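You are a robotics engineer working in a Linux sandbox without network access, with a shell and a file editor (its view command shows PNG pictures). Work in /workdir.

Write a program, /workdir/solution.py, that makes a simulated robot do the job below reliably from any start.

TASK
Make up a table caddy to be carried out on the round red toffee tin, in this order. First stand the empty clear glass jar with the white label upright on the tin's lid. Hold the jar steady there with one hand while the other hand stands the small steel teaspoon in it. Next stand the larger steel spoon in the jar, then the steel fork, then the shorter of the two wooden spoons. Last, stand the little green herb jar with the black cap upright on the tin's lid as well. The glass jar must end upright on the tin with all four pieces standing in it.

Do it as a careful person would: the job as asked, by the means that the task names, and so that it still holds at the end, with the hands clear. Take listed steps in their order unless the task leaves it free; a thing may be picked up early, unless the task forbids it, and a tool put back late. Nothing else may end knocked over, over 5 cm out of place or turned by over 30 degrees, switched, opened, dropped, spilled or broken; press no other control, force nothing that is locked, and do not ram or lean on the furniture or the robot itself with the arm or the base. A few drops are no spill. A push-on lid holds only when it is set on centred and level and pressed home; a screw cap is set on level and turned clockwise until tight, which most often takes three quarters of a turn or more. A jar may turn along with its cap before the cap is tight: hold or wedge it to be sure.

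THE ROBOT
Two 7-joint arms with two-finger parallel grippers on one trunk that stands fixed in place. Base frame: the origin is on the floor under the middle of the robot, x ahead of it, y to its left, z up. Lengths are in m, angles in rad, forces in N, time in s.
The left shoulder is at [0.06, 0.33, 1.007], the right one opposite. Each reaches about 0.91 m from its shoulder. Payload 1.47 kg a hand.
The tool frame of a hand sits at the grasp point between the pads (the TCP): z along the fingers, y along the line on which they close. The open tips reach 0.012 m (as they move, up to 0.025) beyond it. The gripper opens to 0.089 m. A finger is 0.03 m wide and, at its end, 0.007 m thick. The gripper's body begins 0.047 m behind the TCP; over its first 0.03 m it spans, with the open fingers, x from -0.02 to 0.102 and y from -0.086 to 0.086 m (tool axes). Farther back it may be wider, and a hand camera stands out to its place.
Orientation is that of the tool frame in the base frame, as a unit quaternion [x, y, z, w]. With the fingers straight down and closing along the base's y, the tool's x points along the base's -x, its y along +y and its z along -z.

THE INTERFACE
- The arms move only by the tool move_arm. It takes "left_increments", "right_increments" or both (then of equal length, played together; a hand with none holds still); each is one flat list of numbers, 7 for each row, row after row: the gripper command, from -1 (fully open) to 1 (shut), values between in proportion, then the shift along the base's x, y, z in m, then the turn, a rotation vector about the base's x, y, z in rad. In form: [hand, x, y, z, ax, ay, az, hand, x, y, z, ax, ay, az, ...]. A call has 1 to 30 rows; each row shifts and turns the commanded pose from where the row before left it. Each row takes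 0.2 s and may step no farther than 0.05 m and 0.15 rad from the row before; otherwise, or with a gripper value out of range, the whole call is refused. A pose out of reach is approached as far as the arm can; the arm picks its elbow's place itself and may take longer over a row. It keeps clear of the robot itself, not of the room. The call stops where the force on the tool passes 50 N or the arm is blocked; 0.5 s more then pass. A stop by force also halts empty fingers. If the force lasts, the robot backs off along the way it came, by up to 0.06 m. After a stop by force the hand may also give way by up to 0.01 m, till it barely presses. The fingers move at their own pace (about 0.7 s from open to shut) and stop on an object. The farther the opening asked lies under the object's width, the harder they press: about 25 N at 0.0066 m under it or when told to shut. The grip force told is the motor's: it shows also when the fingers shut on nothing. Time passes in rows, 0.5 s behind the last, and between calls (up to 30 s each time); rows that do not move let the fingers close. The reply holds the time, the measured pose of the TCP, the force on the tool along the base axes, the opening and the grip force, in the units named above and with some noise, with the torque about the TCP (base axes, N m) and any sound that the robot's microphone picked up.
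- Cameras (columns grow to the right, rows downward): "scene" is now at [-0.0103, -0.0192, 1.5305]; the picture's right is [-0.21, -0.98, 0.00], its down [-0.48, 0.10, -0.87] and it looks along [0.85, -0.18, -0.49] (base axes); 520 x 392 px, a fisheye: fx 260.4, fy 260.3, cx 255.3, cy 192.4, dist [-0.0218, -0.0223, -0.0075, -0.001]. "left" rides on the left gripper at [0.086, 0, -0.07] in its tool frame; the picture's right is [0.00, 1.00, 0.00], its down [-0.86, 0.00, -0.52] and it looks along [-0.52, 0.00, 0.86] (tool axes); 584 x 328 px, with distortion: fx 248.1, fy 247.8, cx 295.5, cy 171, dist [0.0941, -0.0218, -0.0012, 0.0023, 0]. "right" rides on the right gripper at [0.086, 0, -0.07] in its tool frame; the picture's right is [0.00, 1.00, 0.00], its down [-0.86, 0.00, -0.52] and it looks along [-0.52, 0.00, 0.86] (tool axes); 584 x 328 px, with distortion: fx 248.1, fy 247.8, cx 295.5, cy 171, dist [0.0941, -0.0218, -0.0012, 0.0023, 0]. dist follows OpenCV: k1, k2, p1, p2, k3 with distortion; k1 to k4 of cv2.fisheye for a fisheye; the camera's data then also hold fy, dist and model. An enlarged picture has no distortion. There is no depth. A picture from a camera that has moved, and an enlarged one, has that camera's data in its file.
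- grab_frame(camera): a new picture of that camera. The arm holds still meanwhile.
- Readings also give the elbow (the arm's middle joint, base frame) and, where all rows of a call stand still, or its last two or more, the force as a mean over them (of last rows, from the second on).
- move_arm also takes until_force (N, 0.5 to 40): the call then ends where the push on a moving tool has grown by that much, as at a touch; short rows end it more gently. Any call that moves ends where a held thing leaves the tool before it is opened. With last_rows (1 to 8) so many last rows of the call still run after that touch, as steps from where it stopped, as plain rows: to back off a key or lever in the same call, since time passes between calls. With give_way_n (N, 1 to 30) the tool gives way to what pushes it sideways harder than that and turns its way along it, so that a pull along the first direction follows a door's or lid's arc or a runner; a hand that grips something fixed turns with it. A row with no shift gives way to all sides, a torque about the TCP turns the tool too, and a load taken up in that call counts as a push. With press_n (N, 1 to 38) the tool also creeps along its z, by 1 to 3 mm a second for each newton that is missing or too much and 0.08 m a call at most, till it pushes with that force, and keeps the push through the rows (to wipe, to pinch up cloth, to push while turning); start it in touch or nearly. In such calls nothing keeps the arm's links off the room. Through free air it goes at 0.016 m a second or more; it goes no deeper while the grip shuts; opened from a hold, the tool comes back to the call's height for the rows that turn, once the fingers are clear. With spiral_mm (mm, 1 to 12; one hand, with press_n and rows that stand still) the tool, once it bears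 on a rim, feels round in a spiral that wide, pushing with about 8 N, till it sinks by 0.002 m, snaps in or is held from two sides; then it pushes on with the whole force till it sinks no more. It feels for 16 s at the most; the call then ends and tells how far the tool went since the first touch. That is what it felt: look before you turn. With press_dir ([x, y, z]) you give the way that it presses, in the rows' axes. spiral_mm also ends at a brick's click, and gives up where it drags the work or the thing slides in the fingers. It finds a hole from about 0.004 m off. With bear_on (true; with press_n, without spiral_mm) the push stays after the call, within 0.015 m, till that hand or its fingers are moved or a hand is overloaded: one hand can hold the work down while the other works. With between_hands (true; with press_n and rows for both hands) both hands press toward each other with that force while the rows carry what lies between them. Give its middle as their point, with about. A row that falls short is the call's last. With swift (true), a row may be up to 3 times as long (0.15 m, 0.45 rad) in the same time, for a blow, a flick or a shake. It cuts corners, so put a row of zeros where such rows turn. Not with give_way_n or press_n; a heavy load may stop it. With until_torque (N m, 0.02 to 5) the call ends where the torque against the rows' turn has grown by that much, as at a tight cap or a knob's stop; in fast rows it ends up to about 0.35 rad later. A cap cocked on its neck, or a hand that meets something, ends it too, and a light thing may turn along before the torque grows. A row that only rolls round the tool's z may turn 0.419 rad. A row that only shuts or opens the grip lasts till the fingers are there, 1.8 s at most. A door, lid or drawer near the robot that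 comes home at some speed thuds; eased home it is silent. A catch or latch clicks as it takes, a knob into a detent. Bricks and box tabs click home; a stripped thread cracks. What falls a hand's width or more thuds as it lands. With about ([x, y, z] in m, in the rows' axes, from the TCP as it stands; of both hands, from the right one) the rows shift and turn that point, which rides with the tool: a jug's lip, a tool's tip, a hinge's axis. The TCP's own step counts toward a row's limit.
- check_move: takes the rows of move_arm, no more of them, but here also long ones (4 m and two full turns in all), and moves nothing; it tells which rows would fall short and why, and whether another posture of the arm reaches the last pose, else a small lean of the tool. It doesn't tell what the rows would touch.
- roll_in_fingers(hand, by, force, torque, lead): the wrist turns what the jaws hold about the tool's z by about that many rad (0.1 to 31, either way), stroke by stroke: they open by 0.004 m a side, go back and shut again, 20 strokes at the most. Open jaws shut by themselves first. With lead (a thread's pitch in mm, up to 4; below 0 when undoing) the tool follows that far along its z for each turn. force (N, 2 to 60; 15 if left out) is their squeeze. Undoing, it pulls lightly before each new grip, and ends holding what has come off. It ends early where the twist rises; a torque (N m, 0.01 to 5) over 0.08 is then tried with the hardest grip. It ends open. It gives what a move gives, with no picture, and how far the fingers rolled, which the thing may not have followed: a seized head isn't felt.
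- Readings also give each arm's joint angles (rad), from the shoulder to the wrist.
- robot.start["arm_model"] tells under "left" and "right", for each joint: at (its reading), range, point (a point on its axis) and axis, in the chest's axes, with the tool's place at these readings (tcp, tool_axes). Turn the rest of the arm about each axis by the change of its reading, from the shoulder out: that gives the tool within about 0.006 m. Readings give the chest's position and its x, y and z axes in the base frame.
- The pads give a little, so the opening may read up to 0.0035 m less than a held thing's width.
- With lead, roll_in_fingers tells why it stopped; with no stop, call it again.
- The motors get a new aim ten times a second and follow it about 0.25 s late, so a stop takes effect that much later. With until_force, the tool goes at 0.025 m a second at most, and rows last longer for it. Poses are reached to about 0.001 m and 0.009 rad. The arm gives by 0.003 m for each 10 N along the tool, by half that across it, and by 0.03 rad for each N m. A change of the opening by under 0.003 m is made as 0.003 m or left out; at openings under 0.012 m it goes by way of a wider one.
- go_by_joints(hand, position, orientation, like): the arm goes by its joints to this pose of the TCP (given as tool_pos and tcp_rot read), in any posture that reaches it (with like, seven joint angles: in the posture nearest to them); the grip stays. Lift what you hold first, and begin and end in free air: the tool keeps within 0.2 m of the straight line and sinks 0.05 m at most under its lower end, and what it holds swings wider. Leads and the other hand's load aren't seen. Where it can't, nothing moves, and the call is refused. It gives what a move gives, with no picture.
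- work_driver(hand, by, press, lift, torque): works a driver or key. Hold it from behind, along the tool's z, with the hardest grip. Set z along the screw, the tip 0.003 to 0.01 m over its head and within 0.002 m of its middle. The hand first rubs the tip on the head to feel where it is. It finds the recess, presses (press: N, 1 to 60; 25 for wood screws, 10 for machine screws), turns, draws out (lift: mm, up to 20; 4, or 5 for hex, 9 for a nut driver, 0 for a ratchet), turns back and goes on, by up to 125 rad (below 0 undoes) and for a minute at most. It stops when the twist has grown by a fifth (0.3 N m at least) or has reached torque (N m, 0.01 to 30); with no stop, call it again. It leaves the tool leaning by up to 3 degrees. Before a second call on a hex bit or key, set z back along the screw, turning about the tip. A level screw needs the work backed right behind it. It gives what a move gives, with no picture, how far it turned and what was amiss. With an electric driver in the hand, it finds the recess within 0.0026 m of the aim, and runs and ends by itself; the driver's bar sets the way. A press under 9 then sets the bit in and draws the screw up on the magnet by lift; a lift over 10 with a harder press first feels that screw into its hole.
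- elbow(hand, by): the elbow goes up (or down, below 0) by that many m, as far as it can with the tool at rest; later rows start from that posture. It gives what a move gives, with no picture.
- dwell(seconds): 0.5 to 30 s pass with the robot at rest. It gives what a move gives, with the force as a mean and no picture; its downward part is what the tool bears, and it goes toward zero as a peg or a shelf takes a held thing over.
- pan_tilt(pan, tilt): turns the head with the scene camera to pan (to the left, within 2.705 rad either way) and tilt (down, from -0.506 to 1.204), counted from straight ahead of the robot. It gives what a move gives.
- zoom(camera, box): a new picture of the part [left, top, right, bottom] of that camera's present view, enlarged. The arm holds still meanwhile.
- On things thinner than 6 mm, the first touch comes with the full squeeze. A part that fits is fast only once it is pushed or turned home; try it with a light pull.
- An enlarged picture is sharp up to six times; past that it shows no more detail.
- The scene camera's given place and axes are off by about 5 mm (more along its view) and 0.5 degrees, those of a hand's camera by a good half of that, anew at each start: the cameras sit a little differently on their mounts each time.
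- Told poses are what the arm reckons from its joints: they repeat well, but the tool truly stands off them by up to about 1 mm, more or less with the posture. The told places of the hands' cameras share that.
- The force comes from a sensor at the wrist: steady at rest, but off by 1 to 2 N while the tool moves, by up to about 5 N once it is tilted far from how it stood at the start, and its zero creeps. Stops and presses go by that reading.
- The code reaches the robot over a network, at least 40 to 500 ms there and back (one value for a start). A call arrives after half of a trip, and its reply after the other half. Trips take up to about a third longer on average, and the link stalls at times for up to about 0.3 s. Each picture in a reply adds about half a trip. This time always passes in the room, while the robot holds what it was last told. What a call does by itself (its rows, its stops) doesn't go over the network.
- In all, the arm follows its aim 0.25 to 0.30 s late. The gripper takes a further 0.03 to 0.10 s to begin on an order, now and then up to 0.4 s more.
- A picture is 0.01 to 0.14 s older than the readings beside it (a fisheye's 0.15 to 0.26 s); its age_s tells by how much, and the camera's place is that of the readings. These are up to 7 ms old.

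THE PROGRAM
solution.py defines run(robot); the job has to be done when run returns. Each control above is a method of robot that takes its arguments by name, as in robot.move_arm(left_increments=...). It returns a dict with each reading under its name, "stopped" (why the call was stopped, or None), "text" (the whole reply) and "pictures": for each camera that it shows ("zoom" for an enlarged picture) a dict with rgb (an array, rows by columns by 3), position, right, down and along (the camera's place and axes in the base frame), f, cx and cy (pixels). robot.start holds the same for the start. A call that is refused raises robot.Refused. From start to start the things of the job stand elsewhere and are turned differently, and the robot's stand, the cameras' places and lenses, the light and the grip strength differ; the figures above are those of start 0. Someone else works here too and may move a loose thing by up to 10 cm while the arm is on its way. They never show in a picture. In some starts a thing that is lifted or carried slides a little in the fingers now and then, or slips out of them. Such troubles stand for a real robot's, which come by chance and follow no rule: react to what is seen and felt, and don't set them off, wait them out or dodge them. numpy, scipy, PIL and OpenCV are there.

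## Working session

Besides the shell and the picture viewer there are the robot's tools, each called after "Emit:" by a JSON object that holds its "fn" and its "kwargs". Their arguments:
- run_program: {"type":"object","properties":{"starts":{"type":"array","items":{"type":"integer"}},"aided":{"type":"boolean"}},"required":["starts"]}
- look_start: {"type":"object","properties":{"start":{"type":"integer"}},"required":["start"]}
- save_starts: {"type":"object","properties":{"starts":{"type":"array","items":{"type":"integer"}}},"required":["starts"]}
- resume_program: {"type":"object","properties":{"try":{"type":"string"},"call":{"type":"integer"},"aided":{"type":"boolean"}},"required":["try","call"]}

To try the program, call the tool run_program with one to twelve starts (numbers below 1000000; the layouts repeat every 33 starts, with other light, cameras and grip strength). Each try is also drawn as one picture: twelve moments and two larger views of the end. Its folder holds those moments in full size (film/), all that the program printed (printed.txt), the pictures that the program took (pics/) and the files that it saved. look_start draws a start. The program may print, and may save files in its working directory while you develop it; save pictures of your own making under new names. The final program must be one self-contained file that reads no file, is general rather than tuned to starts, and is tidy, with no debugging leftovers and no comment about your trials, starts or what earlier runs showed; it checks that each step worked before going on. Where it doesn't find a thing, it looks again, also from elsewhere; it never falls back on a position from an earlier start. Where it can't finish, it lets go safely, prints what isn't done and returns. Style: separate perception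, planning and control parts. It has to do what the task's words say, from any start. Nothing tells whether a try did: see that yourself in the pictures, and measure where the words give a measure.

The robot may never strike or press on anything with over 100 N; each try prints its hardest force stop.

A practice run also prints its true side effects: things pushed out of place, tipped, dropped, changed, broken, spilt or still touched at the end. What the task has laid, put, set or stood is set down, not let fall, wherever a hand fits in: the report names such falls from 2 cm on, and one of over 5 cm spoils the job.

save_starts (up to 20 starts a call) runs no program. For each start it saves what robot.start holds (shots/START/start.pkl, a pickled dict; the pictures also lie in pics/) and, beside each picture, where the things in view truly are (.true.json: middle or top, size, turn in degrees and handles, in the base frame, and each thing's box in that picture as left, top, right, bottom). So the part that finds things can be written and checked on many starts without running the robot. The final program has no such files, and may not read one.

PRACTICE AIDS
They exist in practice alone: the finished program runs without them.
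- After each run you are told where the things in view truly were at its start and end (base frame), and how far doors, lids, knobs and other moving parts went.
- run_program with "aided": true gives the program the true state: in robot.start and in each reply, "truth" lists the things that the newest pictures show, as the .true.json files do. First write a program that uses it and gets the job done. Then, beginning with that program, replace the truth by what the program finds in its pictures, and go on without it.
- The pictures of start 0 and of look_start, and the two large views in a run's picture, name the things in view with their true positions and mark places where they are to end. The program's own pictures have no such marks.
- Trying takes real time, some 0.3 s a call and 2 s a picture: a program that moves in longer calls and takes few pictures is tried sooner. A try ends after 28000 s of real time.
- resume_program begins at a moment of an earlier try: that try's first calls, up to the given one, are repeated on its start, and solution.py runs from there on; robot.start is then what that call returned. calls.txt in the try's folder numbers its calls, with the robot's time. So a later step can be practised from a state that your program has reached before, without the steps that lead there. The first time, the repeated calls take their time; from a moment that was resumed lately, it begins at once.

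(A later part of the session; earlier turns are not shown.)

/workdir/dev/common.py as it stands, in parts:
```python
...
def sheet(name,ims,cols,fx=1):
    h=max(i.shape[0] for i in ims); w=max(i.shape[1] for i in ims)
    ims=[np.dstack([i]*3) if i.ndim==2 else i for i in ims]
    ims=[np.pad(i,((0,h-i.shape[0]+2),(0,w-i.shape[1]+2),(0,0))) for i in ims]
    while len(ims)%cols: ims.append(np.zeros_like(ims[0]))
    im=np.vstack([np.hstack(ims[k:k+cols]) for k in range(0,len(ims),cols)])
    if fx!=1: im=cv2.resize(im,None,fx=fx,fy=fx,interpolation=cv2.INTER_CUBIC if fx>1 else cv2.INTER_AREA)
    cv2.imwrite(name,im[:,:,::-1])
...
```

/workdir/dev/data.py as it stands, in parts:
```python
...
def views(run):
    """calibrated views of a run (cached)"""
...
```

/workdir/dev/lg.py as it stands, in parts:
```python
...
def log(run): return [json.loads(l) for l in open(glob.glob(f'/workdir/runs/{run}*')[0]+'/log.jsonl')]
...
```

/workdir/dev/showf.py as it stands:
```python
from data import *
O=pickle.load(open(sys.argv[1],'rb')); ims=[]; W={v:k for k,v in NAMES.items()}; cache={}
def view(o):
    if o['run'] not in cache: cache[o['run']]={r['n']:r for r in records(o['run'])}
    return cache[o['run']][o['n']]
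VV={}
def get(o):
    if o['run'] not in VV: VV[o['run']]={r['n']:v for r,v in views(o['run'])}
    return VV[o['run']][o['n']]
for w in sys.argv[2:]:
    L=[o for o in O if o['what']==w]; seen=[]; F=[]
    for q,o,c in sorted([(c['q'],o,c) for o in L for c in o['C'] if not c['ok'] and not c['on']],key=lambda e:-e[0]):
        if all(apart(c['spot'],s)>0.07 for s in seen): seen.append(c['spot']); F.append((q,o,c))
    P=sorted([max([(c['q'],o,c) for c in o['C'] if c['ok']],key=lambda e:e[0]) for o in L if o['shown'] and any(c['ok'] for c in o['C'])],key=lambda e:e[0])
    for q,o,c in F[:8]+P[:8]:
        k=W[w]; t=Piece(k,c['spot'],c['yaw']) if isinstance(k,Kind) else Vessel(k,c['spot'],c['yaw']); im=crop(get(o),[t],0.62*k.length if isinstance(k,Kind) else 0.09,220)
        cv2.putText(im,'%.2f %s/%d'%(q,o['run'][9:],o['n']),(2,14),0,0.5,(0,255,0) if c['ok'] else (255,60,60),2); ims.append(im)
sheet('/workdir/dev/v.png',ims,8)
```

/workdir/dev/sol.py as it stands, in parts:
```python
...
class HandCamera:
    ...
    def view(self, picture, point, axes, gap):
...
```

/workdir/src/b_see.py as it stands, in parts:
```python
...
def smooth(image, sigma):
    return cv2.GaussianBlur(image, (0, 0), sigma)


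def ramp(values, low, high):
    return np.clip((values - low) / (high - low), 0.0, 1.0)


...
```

View /workdir/dev/v.png

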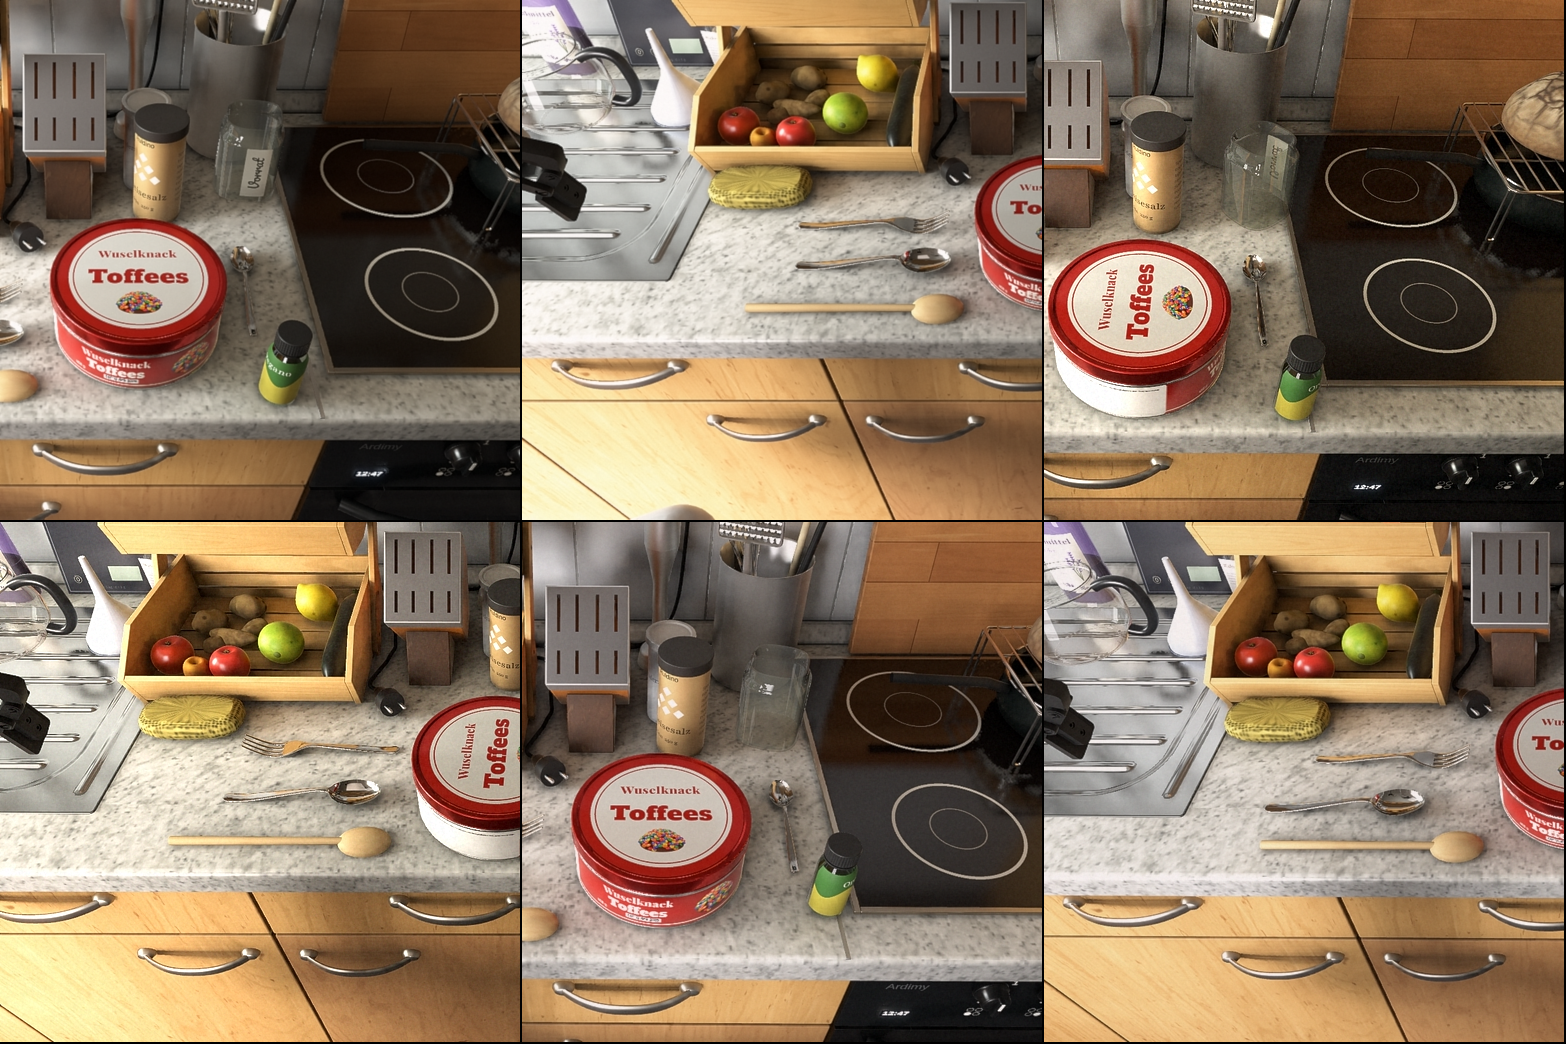

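```bash
cd /workdir/dev; ls -la /tmp/p?.pkl; time RUNS=011,010 python3 train2.py 12 /tmp/p1.pkl /tmp/p2.pkl /tmp/p3.pkl /tmp/p4.pkl /tmp/p5.pkl
```

```text
-rw-r--r-- 1 agent agent 536805 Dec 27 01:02 /tmp/p1.pkl
-rw-r--r-- 1 agent agent 205809 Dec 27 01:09 /tmp/p2.pkl
-rw-r--r-- 1 agent agent 539635 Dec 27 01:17 /tmp/p3.pkl
-rw-r--r-- 1 agent agent 544162 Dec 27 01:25 /tmp/p4.pkl
-rw-r--r-- 1 agent agent 544476 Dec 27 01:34 /tmp/p5.pkl
head edge/edges 3857; head/border 3349; handle edge/faint_edges 2873; handle/border 2566; beyond/odd 2320; by the handle/faint_edges 2238; by the handle/coloured 2133; head/busy 2039; by the handle/border 1969; beyond/edges 1910; handle/odd 1863; by the handle/odd 1817; 
("head edge", edges, 13, 0.39), ("head", border, -9, 0.22), ("handle edge", faint_edges, 14, 0.61), ("handle", border, -4, 0.05), ("beyond", odd, -5, 0.19), ("by the handle", faint_edges, 14, 0.21), ("by the handle", coloured, -9, 0.01), ("head", busy, 20, 0.71), ("by the handle", border, -7, 0.04), ("beyond", edges, 4, 0.04), ("handle", odd, 3, 0.59), ("by the handle", odd, -14, 0.08)
("head edge", edges, 13, 0.62), ("head", border, -34, 0.10), ("handle edge", faint_edges, 22, 0.81), ("handle", border, -33, 0.10), ("beyond", odd, 0, 0.33), ("by the handle", faint_edges, 14, 0.42), ("by the handle", coloured, -25, 0.07), ("head", busy, 7, 0.65), ("by the handle", border, -25, 0.07), ("beyond", edges, 4, 0.16), ("handle", odd, 20, 0.80), ("by the handle", odd, -14, 0.08)
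teasp s 21 T [-21.3 -20.9 -19.2 -19. ] -7.1 F [5.2 4.3 3.9 3.7] rival margin [-4.8 -4.3 -3.3 -2.8 -0.8]
teasp h 76 T [-10.3  -8.6  -8.4  -7.5] -1.1 F [3.9 2.7 2.4 2.4] rival margin [-2.9 -2.2 -0.3 -0.1  0.3]
spoon s 20 T [7.2 8.7 8.9 9.2] 10.2 F [1.1 0.7 0.5 0.3] rival margin [-2.5 -1.5  0.2  0.4  1.4]
spoon h 56 T [-3.  -2.6 -1.8  0.4] 5.9 F [3.8 3.8 3.7 3.7] rival margin [-4.  -0.6 -0.3  0.2  0.5]
fork s 20 T [-4.2  1.1  1.6  1.9] 6.6 F [6.5 5.8 5.8 5.7] rival margin [-7.  -6.4 -5.9 -5.6 -5.4]
fork h 51 T [-3.2 -2.6 -0.4  0.1] 10.0 F [5.7 5.1 2.6 0.6] rival margin [-8.8 -5.3 -5.3 -5.2 -4.7]
(('010_start11', 56, 'scene'), 'pos', 'teaspoon') -21.3
(('010_start11', 60, 'scene'), 'pos', 'teaspoon') -20.9
(('010_start11', 54, 'scene'), 'pos', 'teaspoon') -19.2
(('010_start11', 6, 'scene'), 'neg', 'fork') [0.49 0.52 0.91] 6.5
(('010_start11', 6, 'scene'), 'neg', 'fork') [0.66 0.55 0.91] 5.8
(('010_start11', 6, 'scene'), 'neg', 'fork') [0.66 0.55 0.91] 5.8
(('010_start11', 6, 'scene'), 'neg', 'fork') [0.5  0.55 0.91] 5.7
real	0m50.138s
user	1m25.499s
sys	0m4.223s
```

```bash
cd /workdir/dev; sed -i 's/^ANCH=.*/ANCH=[np.array([x,y,WORKTOP]) for x in (0.38,0.5,0.62) for y in np.arange(-0.36,0.4,0.12)]/' cand.py; time python3 cand.py /tmp/q1.pkl teaspoon spoon fork "short wooden spoon"; python3 showf.py /tmp/q1.pkl teaspoon spoon fork
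```

```text
teaspoon s n18 miss9 t1.0 T [3.5 4.2 4.2 4.2] med 5.3 | F 9.1@[0.68, 0.28] 8.2@[0.62, -0.32] 8.1@[0.66, -0.39] 7.8:spoon 6.5:spoon
teaspoon h n35 miss11 t1.1 T [-0.4  1.9  3.   3.1] med 7.3 | F 11.2@[0.68, 0.26] 11.1@[0.64, 0.27] 10.5@[0.68, 0.26] 9.6:spice 8.2:fork
spoon    s n15 miss0 t0.9 T [ 9.   9.2  9.3 10. ] med 11.2 | F 7.9@[0.66, 0.22] 7.4@[0.67, 0.27] 7.3@[0.67, 0.22] 4.8:teasp 4.8:teasp
spoon    h n25 miss4 t1.1 T [2.5 5.5 6.4 7.2] med 11.1 | F 10.3@[0.62, 0.23] 10.2@[0.62, 0.18] 10.0@[0.67, 0.18] 9.0:fork 6.8:fork
fork     s n15 miss2 t1.0 T [6.  6.8 6.9 7.7] med 9.1 | F 14.1@[0.63, 0.29] 13.8@[0.62, 0.29] 13.7@[0.63, 0.29] 9.0:short 8.9:short
fork     h n24 miss12 t1.2 T [3.5 7.2 7.5 7.9] med 11.6 | F 15.3@[0.62, 0.29] 15.2@[0.62, 0.28] 15.2@[0.62, 0.32] 10.7:short 10.7:short
short wo s n15 miss0 t0.6 T [4.6 6.1 6.7 6.9] med 7.4 | F 4.4@[0.36, 0.1] 4.2@[0.36, -0.08] 4.2@[0.37, 0.1] 2.4:spoon 2.3:spoon
short wo h n12 miss0 t0.7 T [4.7 4.7 6.9 7. ] med 7.8 | F 4.4@[0.39, 0.01] 4.4@[0.39, 0.06] 4.4@[0.39, 0.06] 2.3:spice 2.2:teasp
real	2m52.898s
user	5m25.652s
sys	0m1.955s
```

View /workdir/dev/v.png

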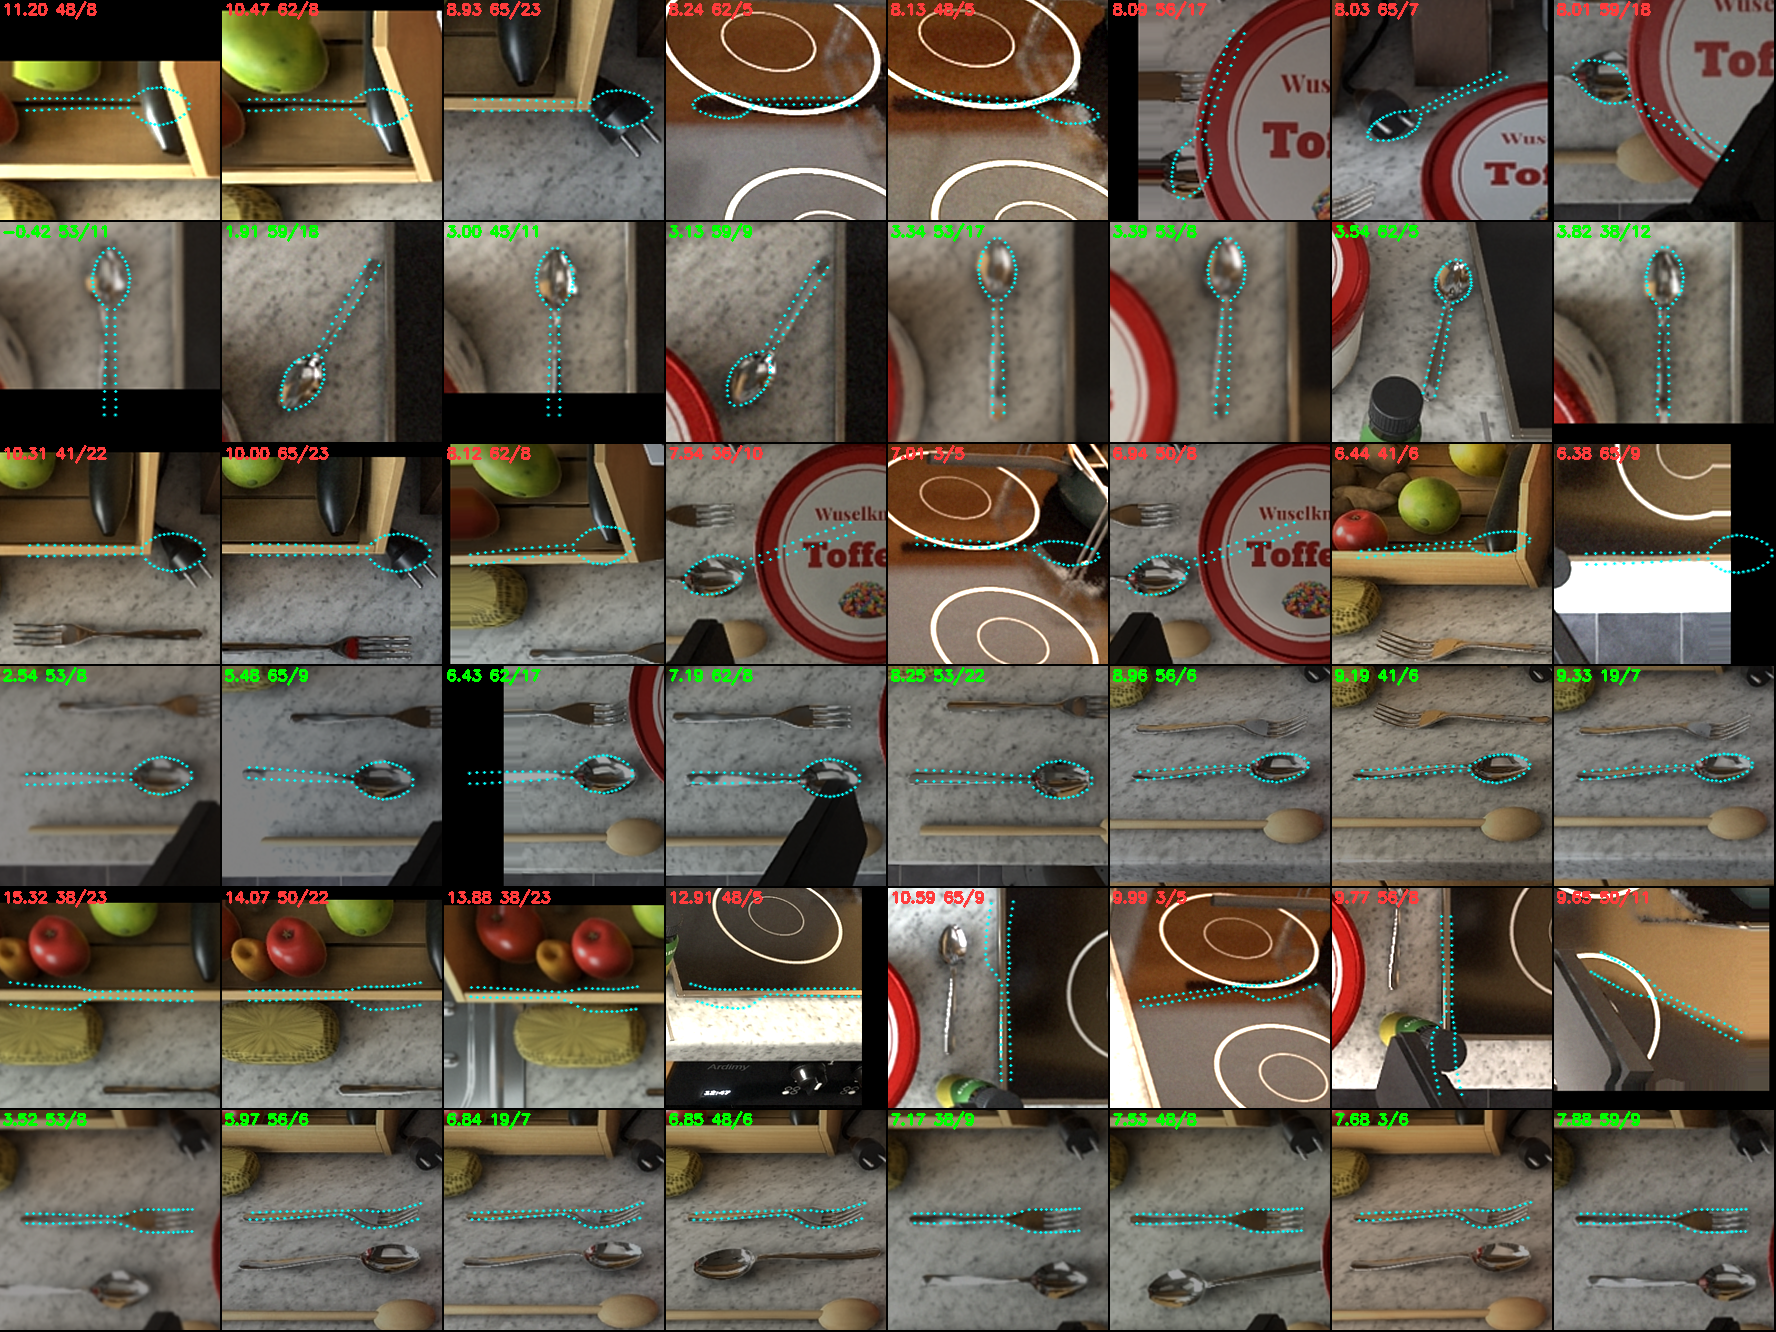

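```bash
cd /workdir/dev; cat > /tmp/t1.py <<'E'
from data import *
def cluttered(view):
    base=np.log(cv2.medianBlur(view.rgb, min(int(0.02 * view.scale), 60) * 2 + 1).astype(np.float32)+8)-view.white
    return np.maximum(ramp(np.ptp(base,axis=2),0.15,0.35),ramp(base.mean(2),-0.7,-1.0))
ims=[]
for run in ('011_start36','011_start48','011_start62','011_start65'):
    V=views(run)
    for i in (0,1,2,9):
        v=V[i][1]; v.white=np.median((np.log(smooth(v.rgb.astype(np.float32), 0.7) + 8)-v.colour).reshape(-1,3),0); m=cluttered(v)[...,None]
        im=(v.rgb*(1-0.6*m)+0.6*m*[0,0,255]).astype(np.uint8); ims.append(cv2.resize(im,None,fx=0.7,fy=0.7))
sheet('/workdir/dev/v.png',ims,4)
E
PYTHONPATH=. python3 /tmp/t1.py
```

```text
Traceback (most recent call last):
  File "/tmp/t1.py", line 1, in <module>
    from data import *
  File "/workdir/dev/data.py", line 3, in <module>
    from common import *
  File "/workdir/dev/common.py", line 9, in <module>
    import cv2
ModuleNotFoundError: No module named 'cv2'
```

View /workdir/dev/v.png

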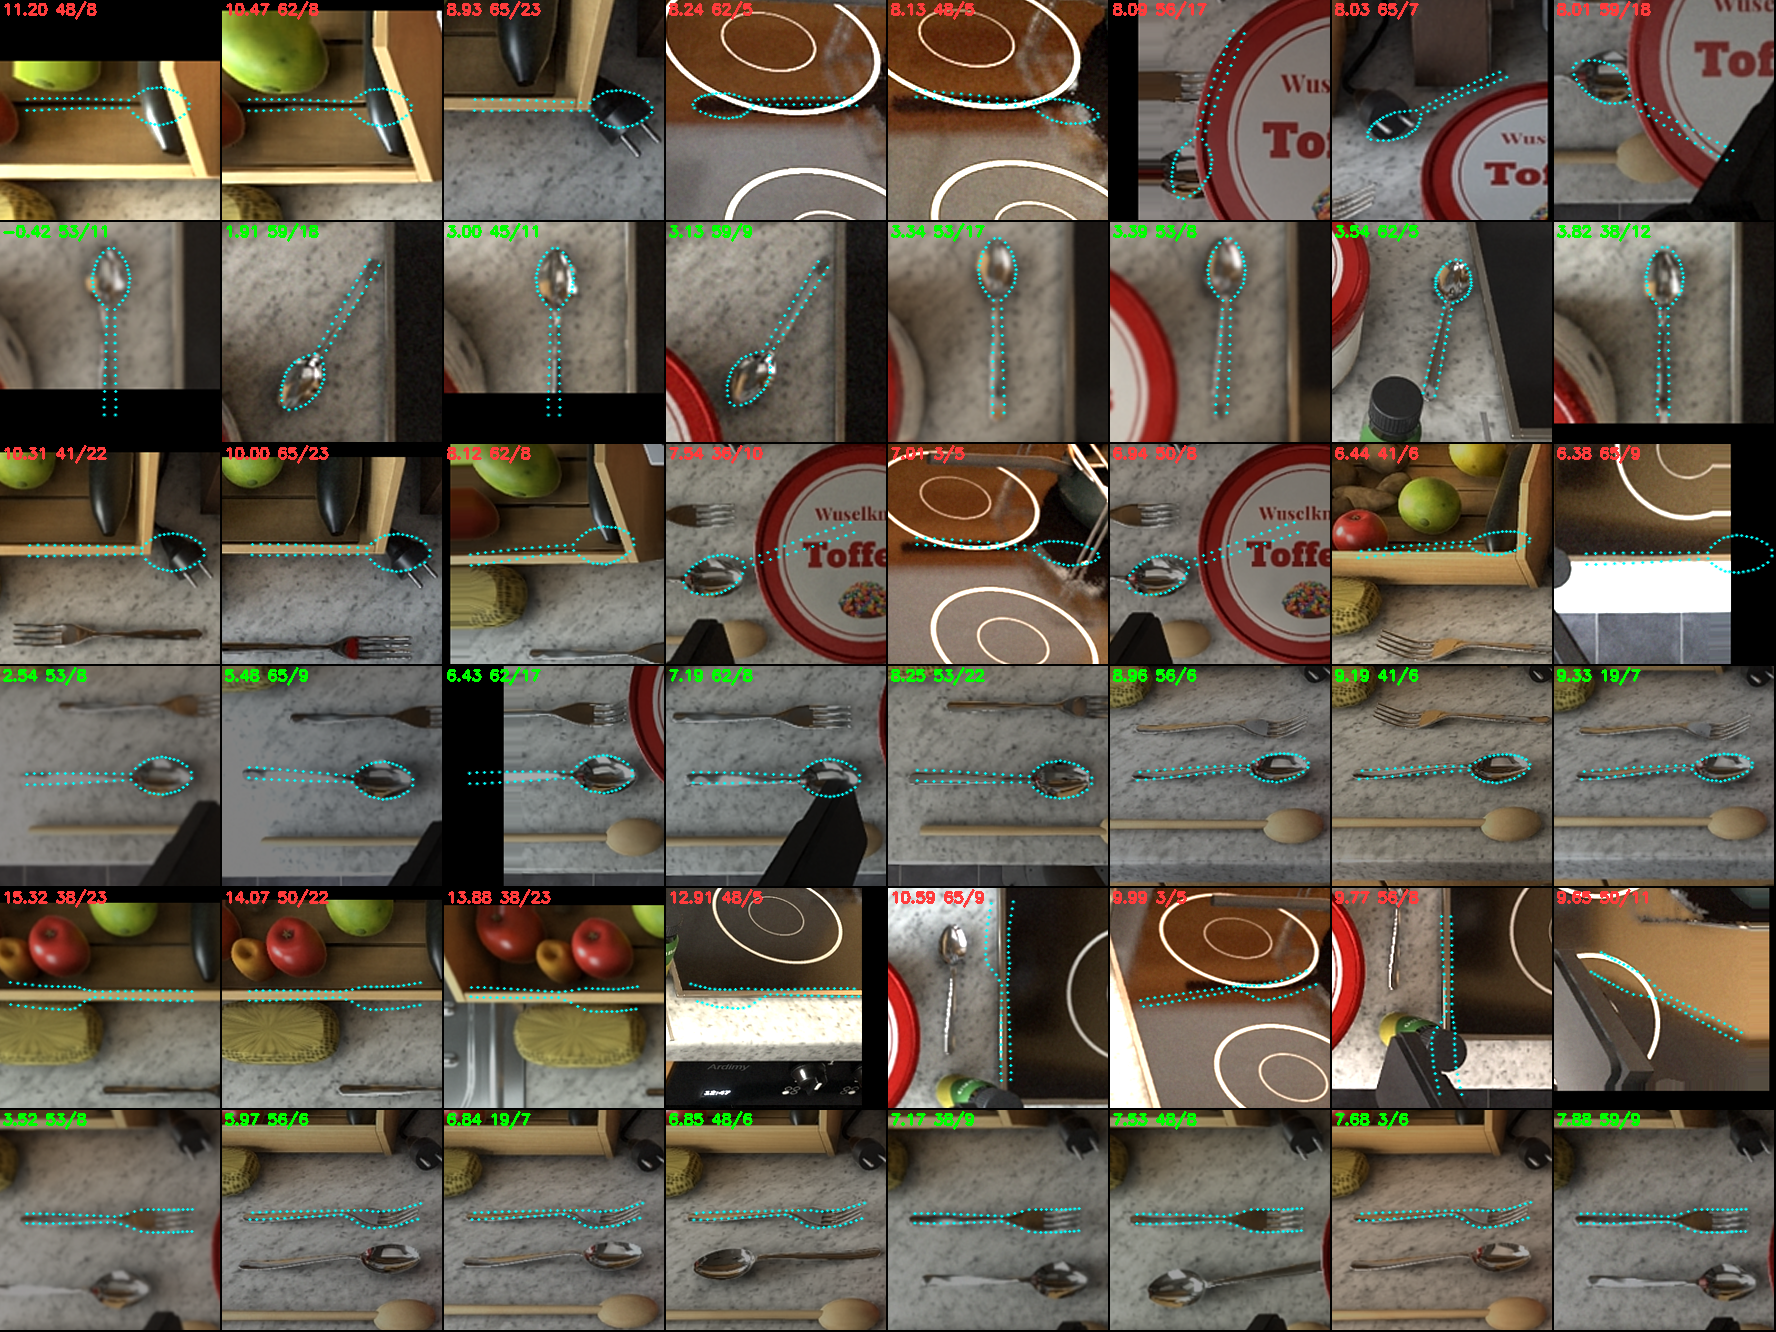

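```bash
cd /workdir/dev; python3 - < /tmp/t1.py && echo ok
```

```text
ok
```

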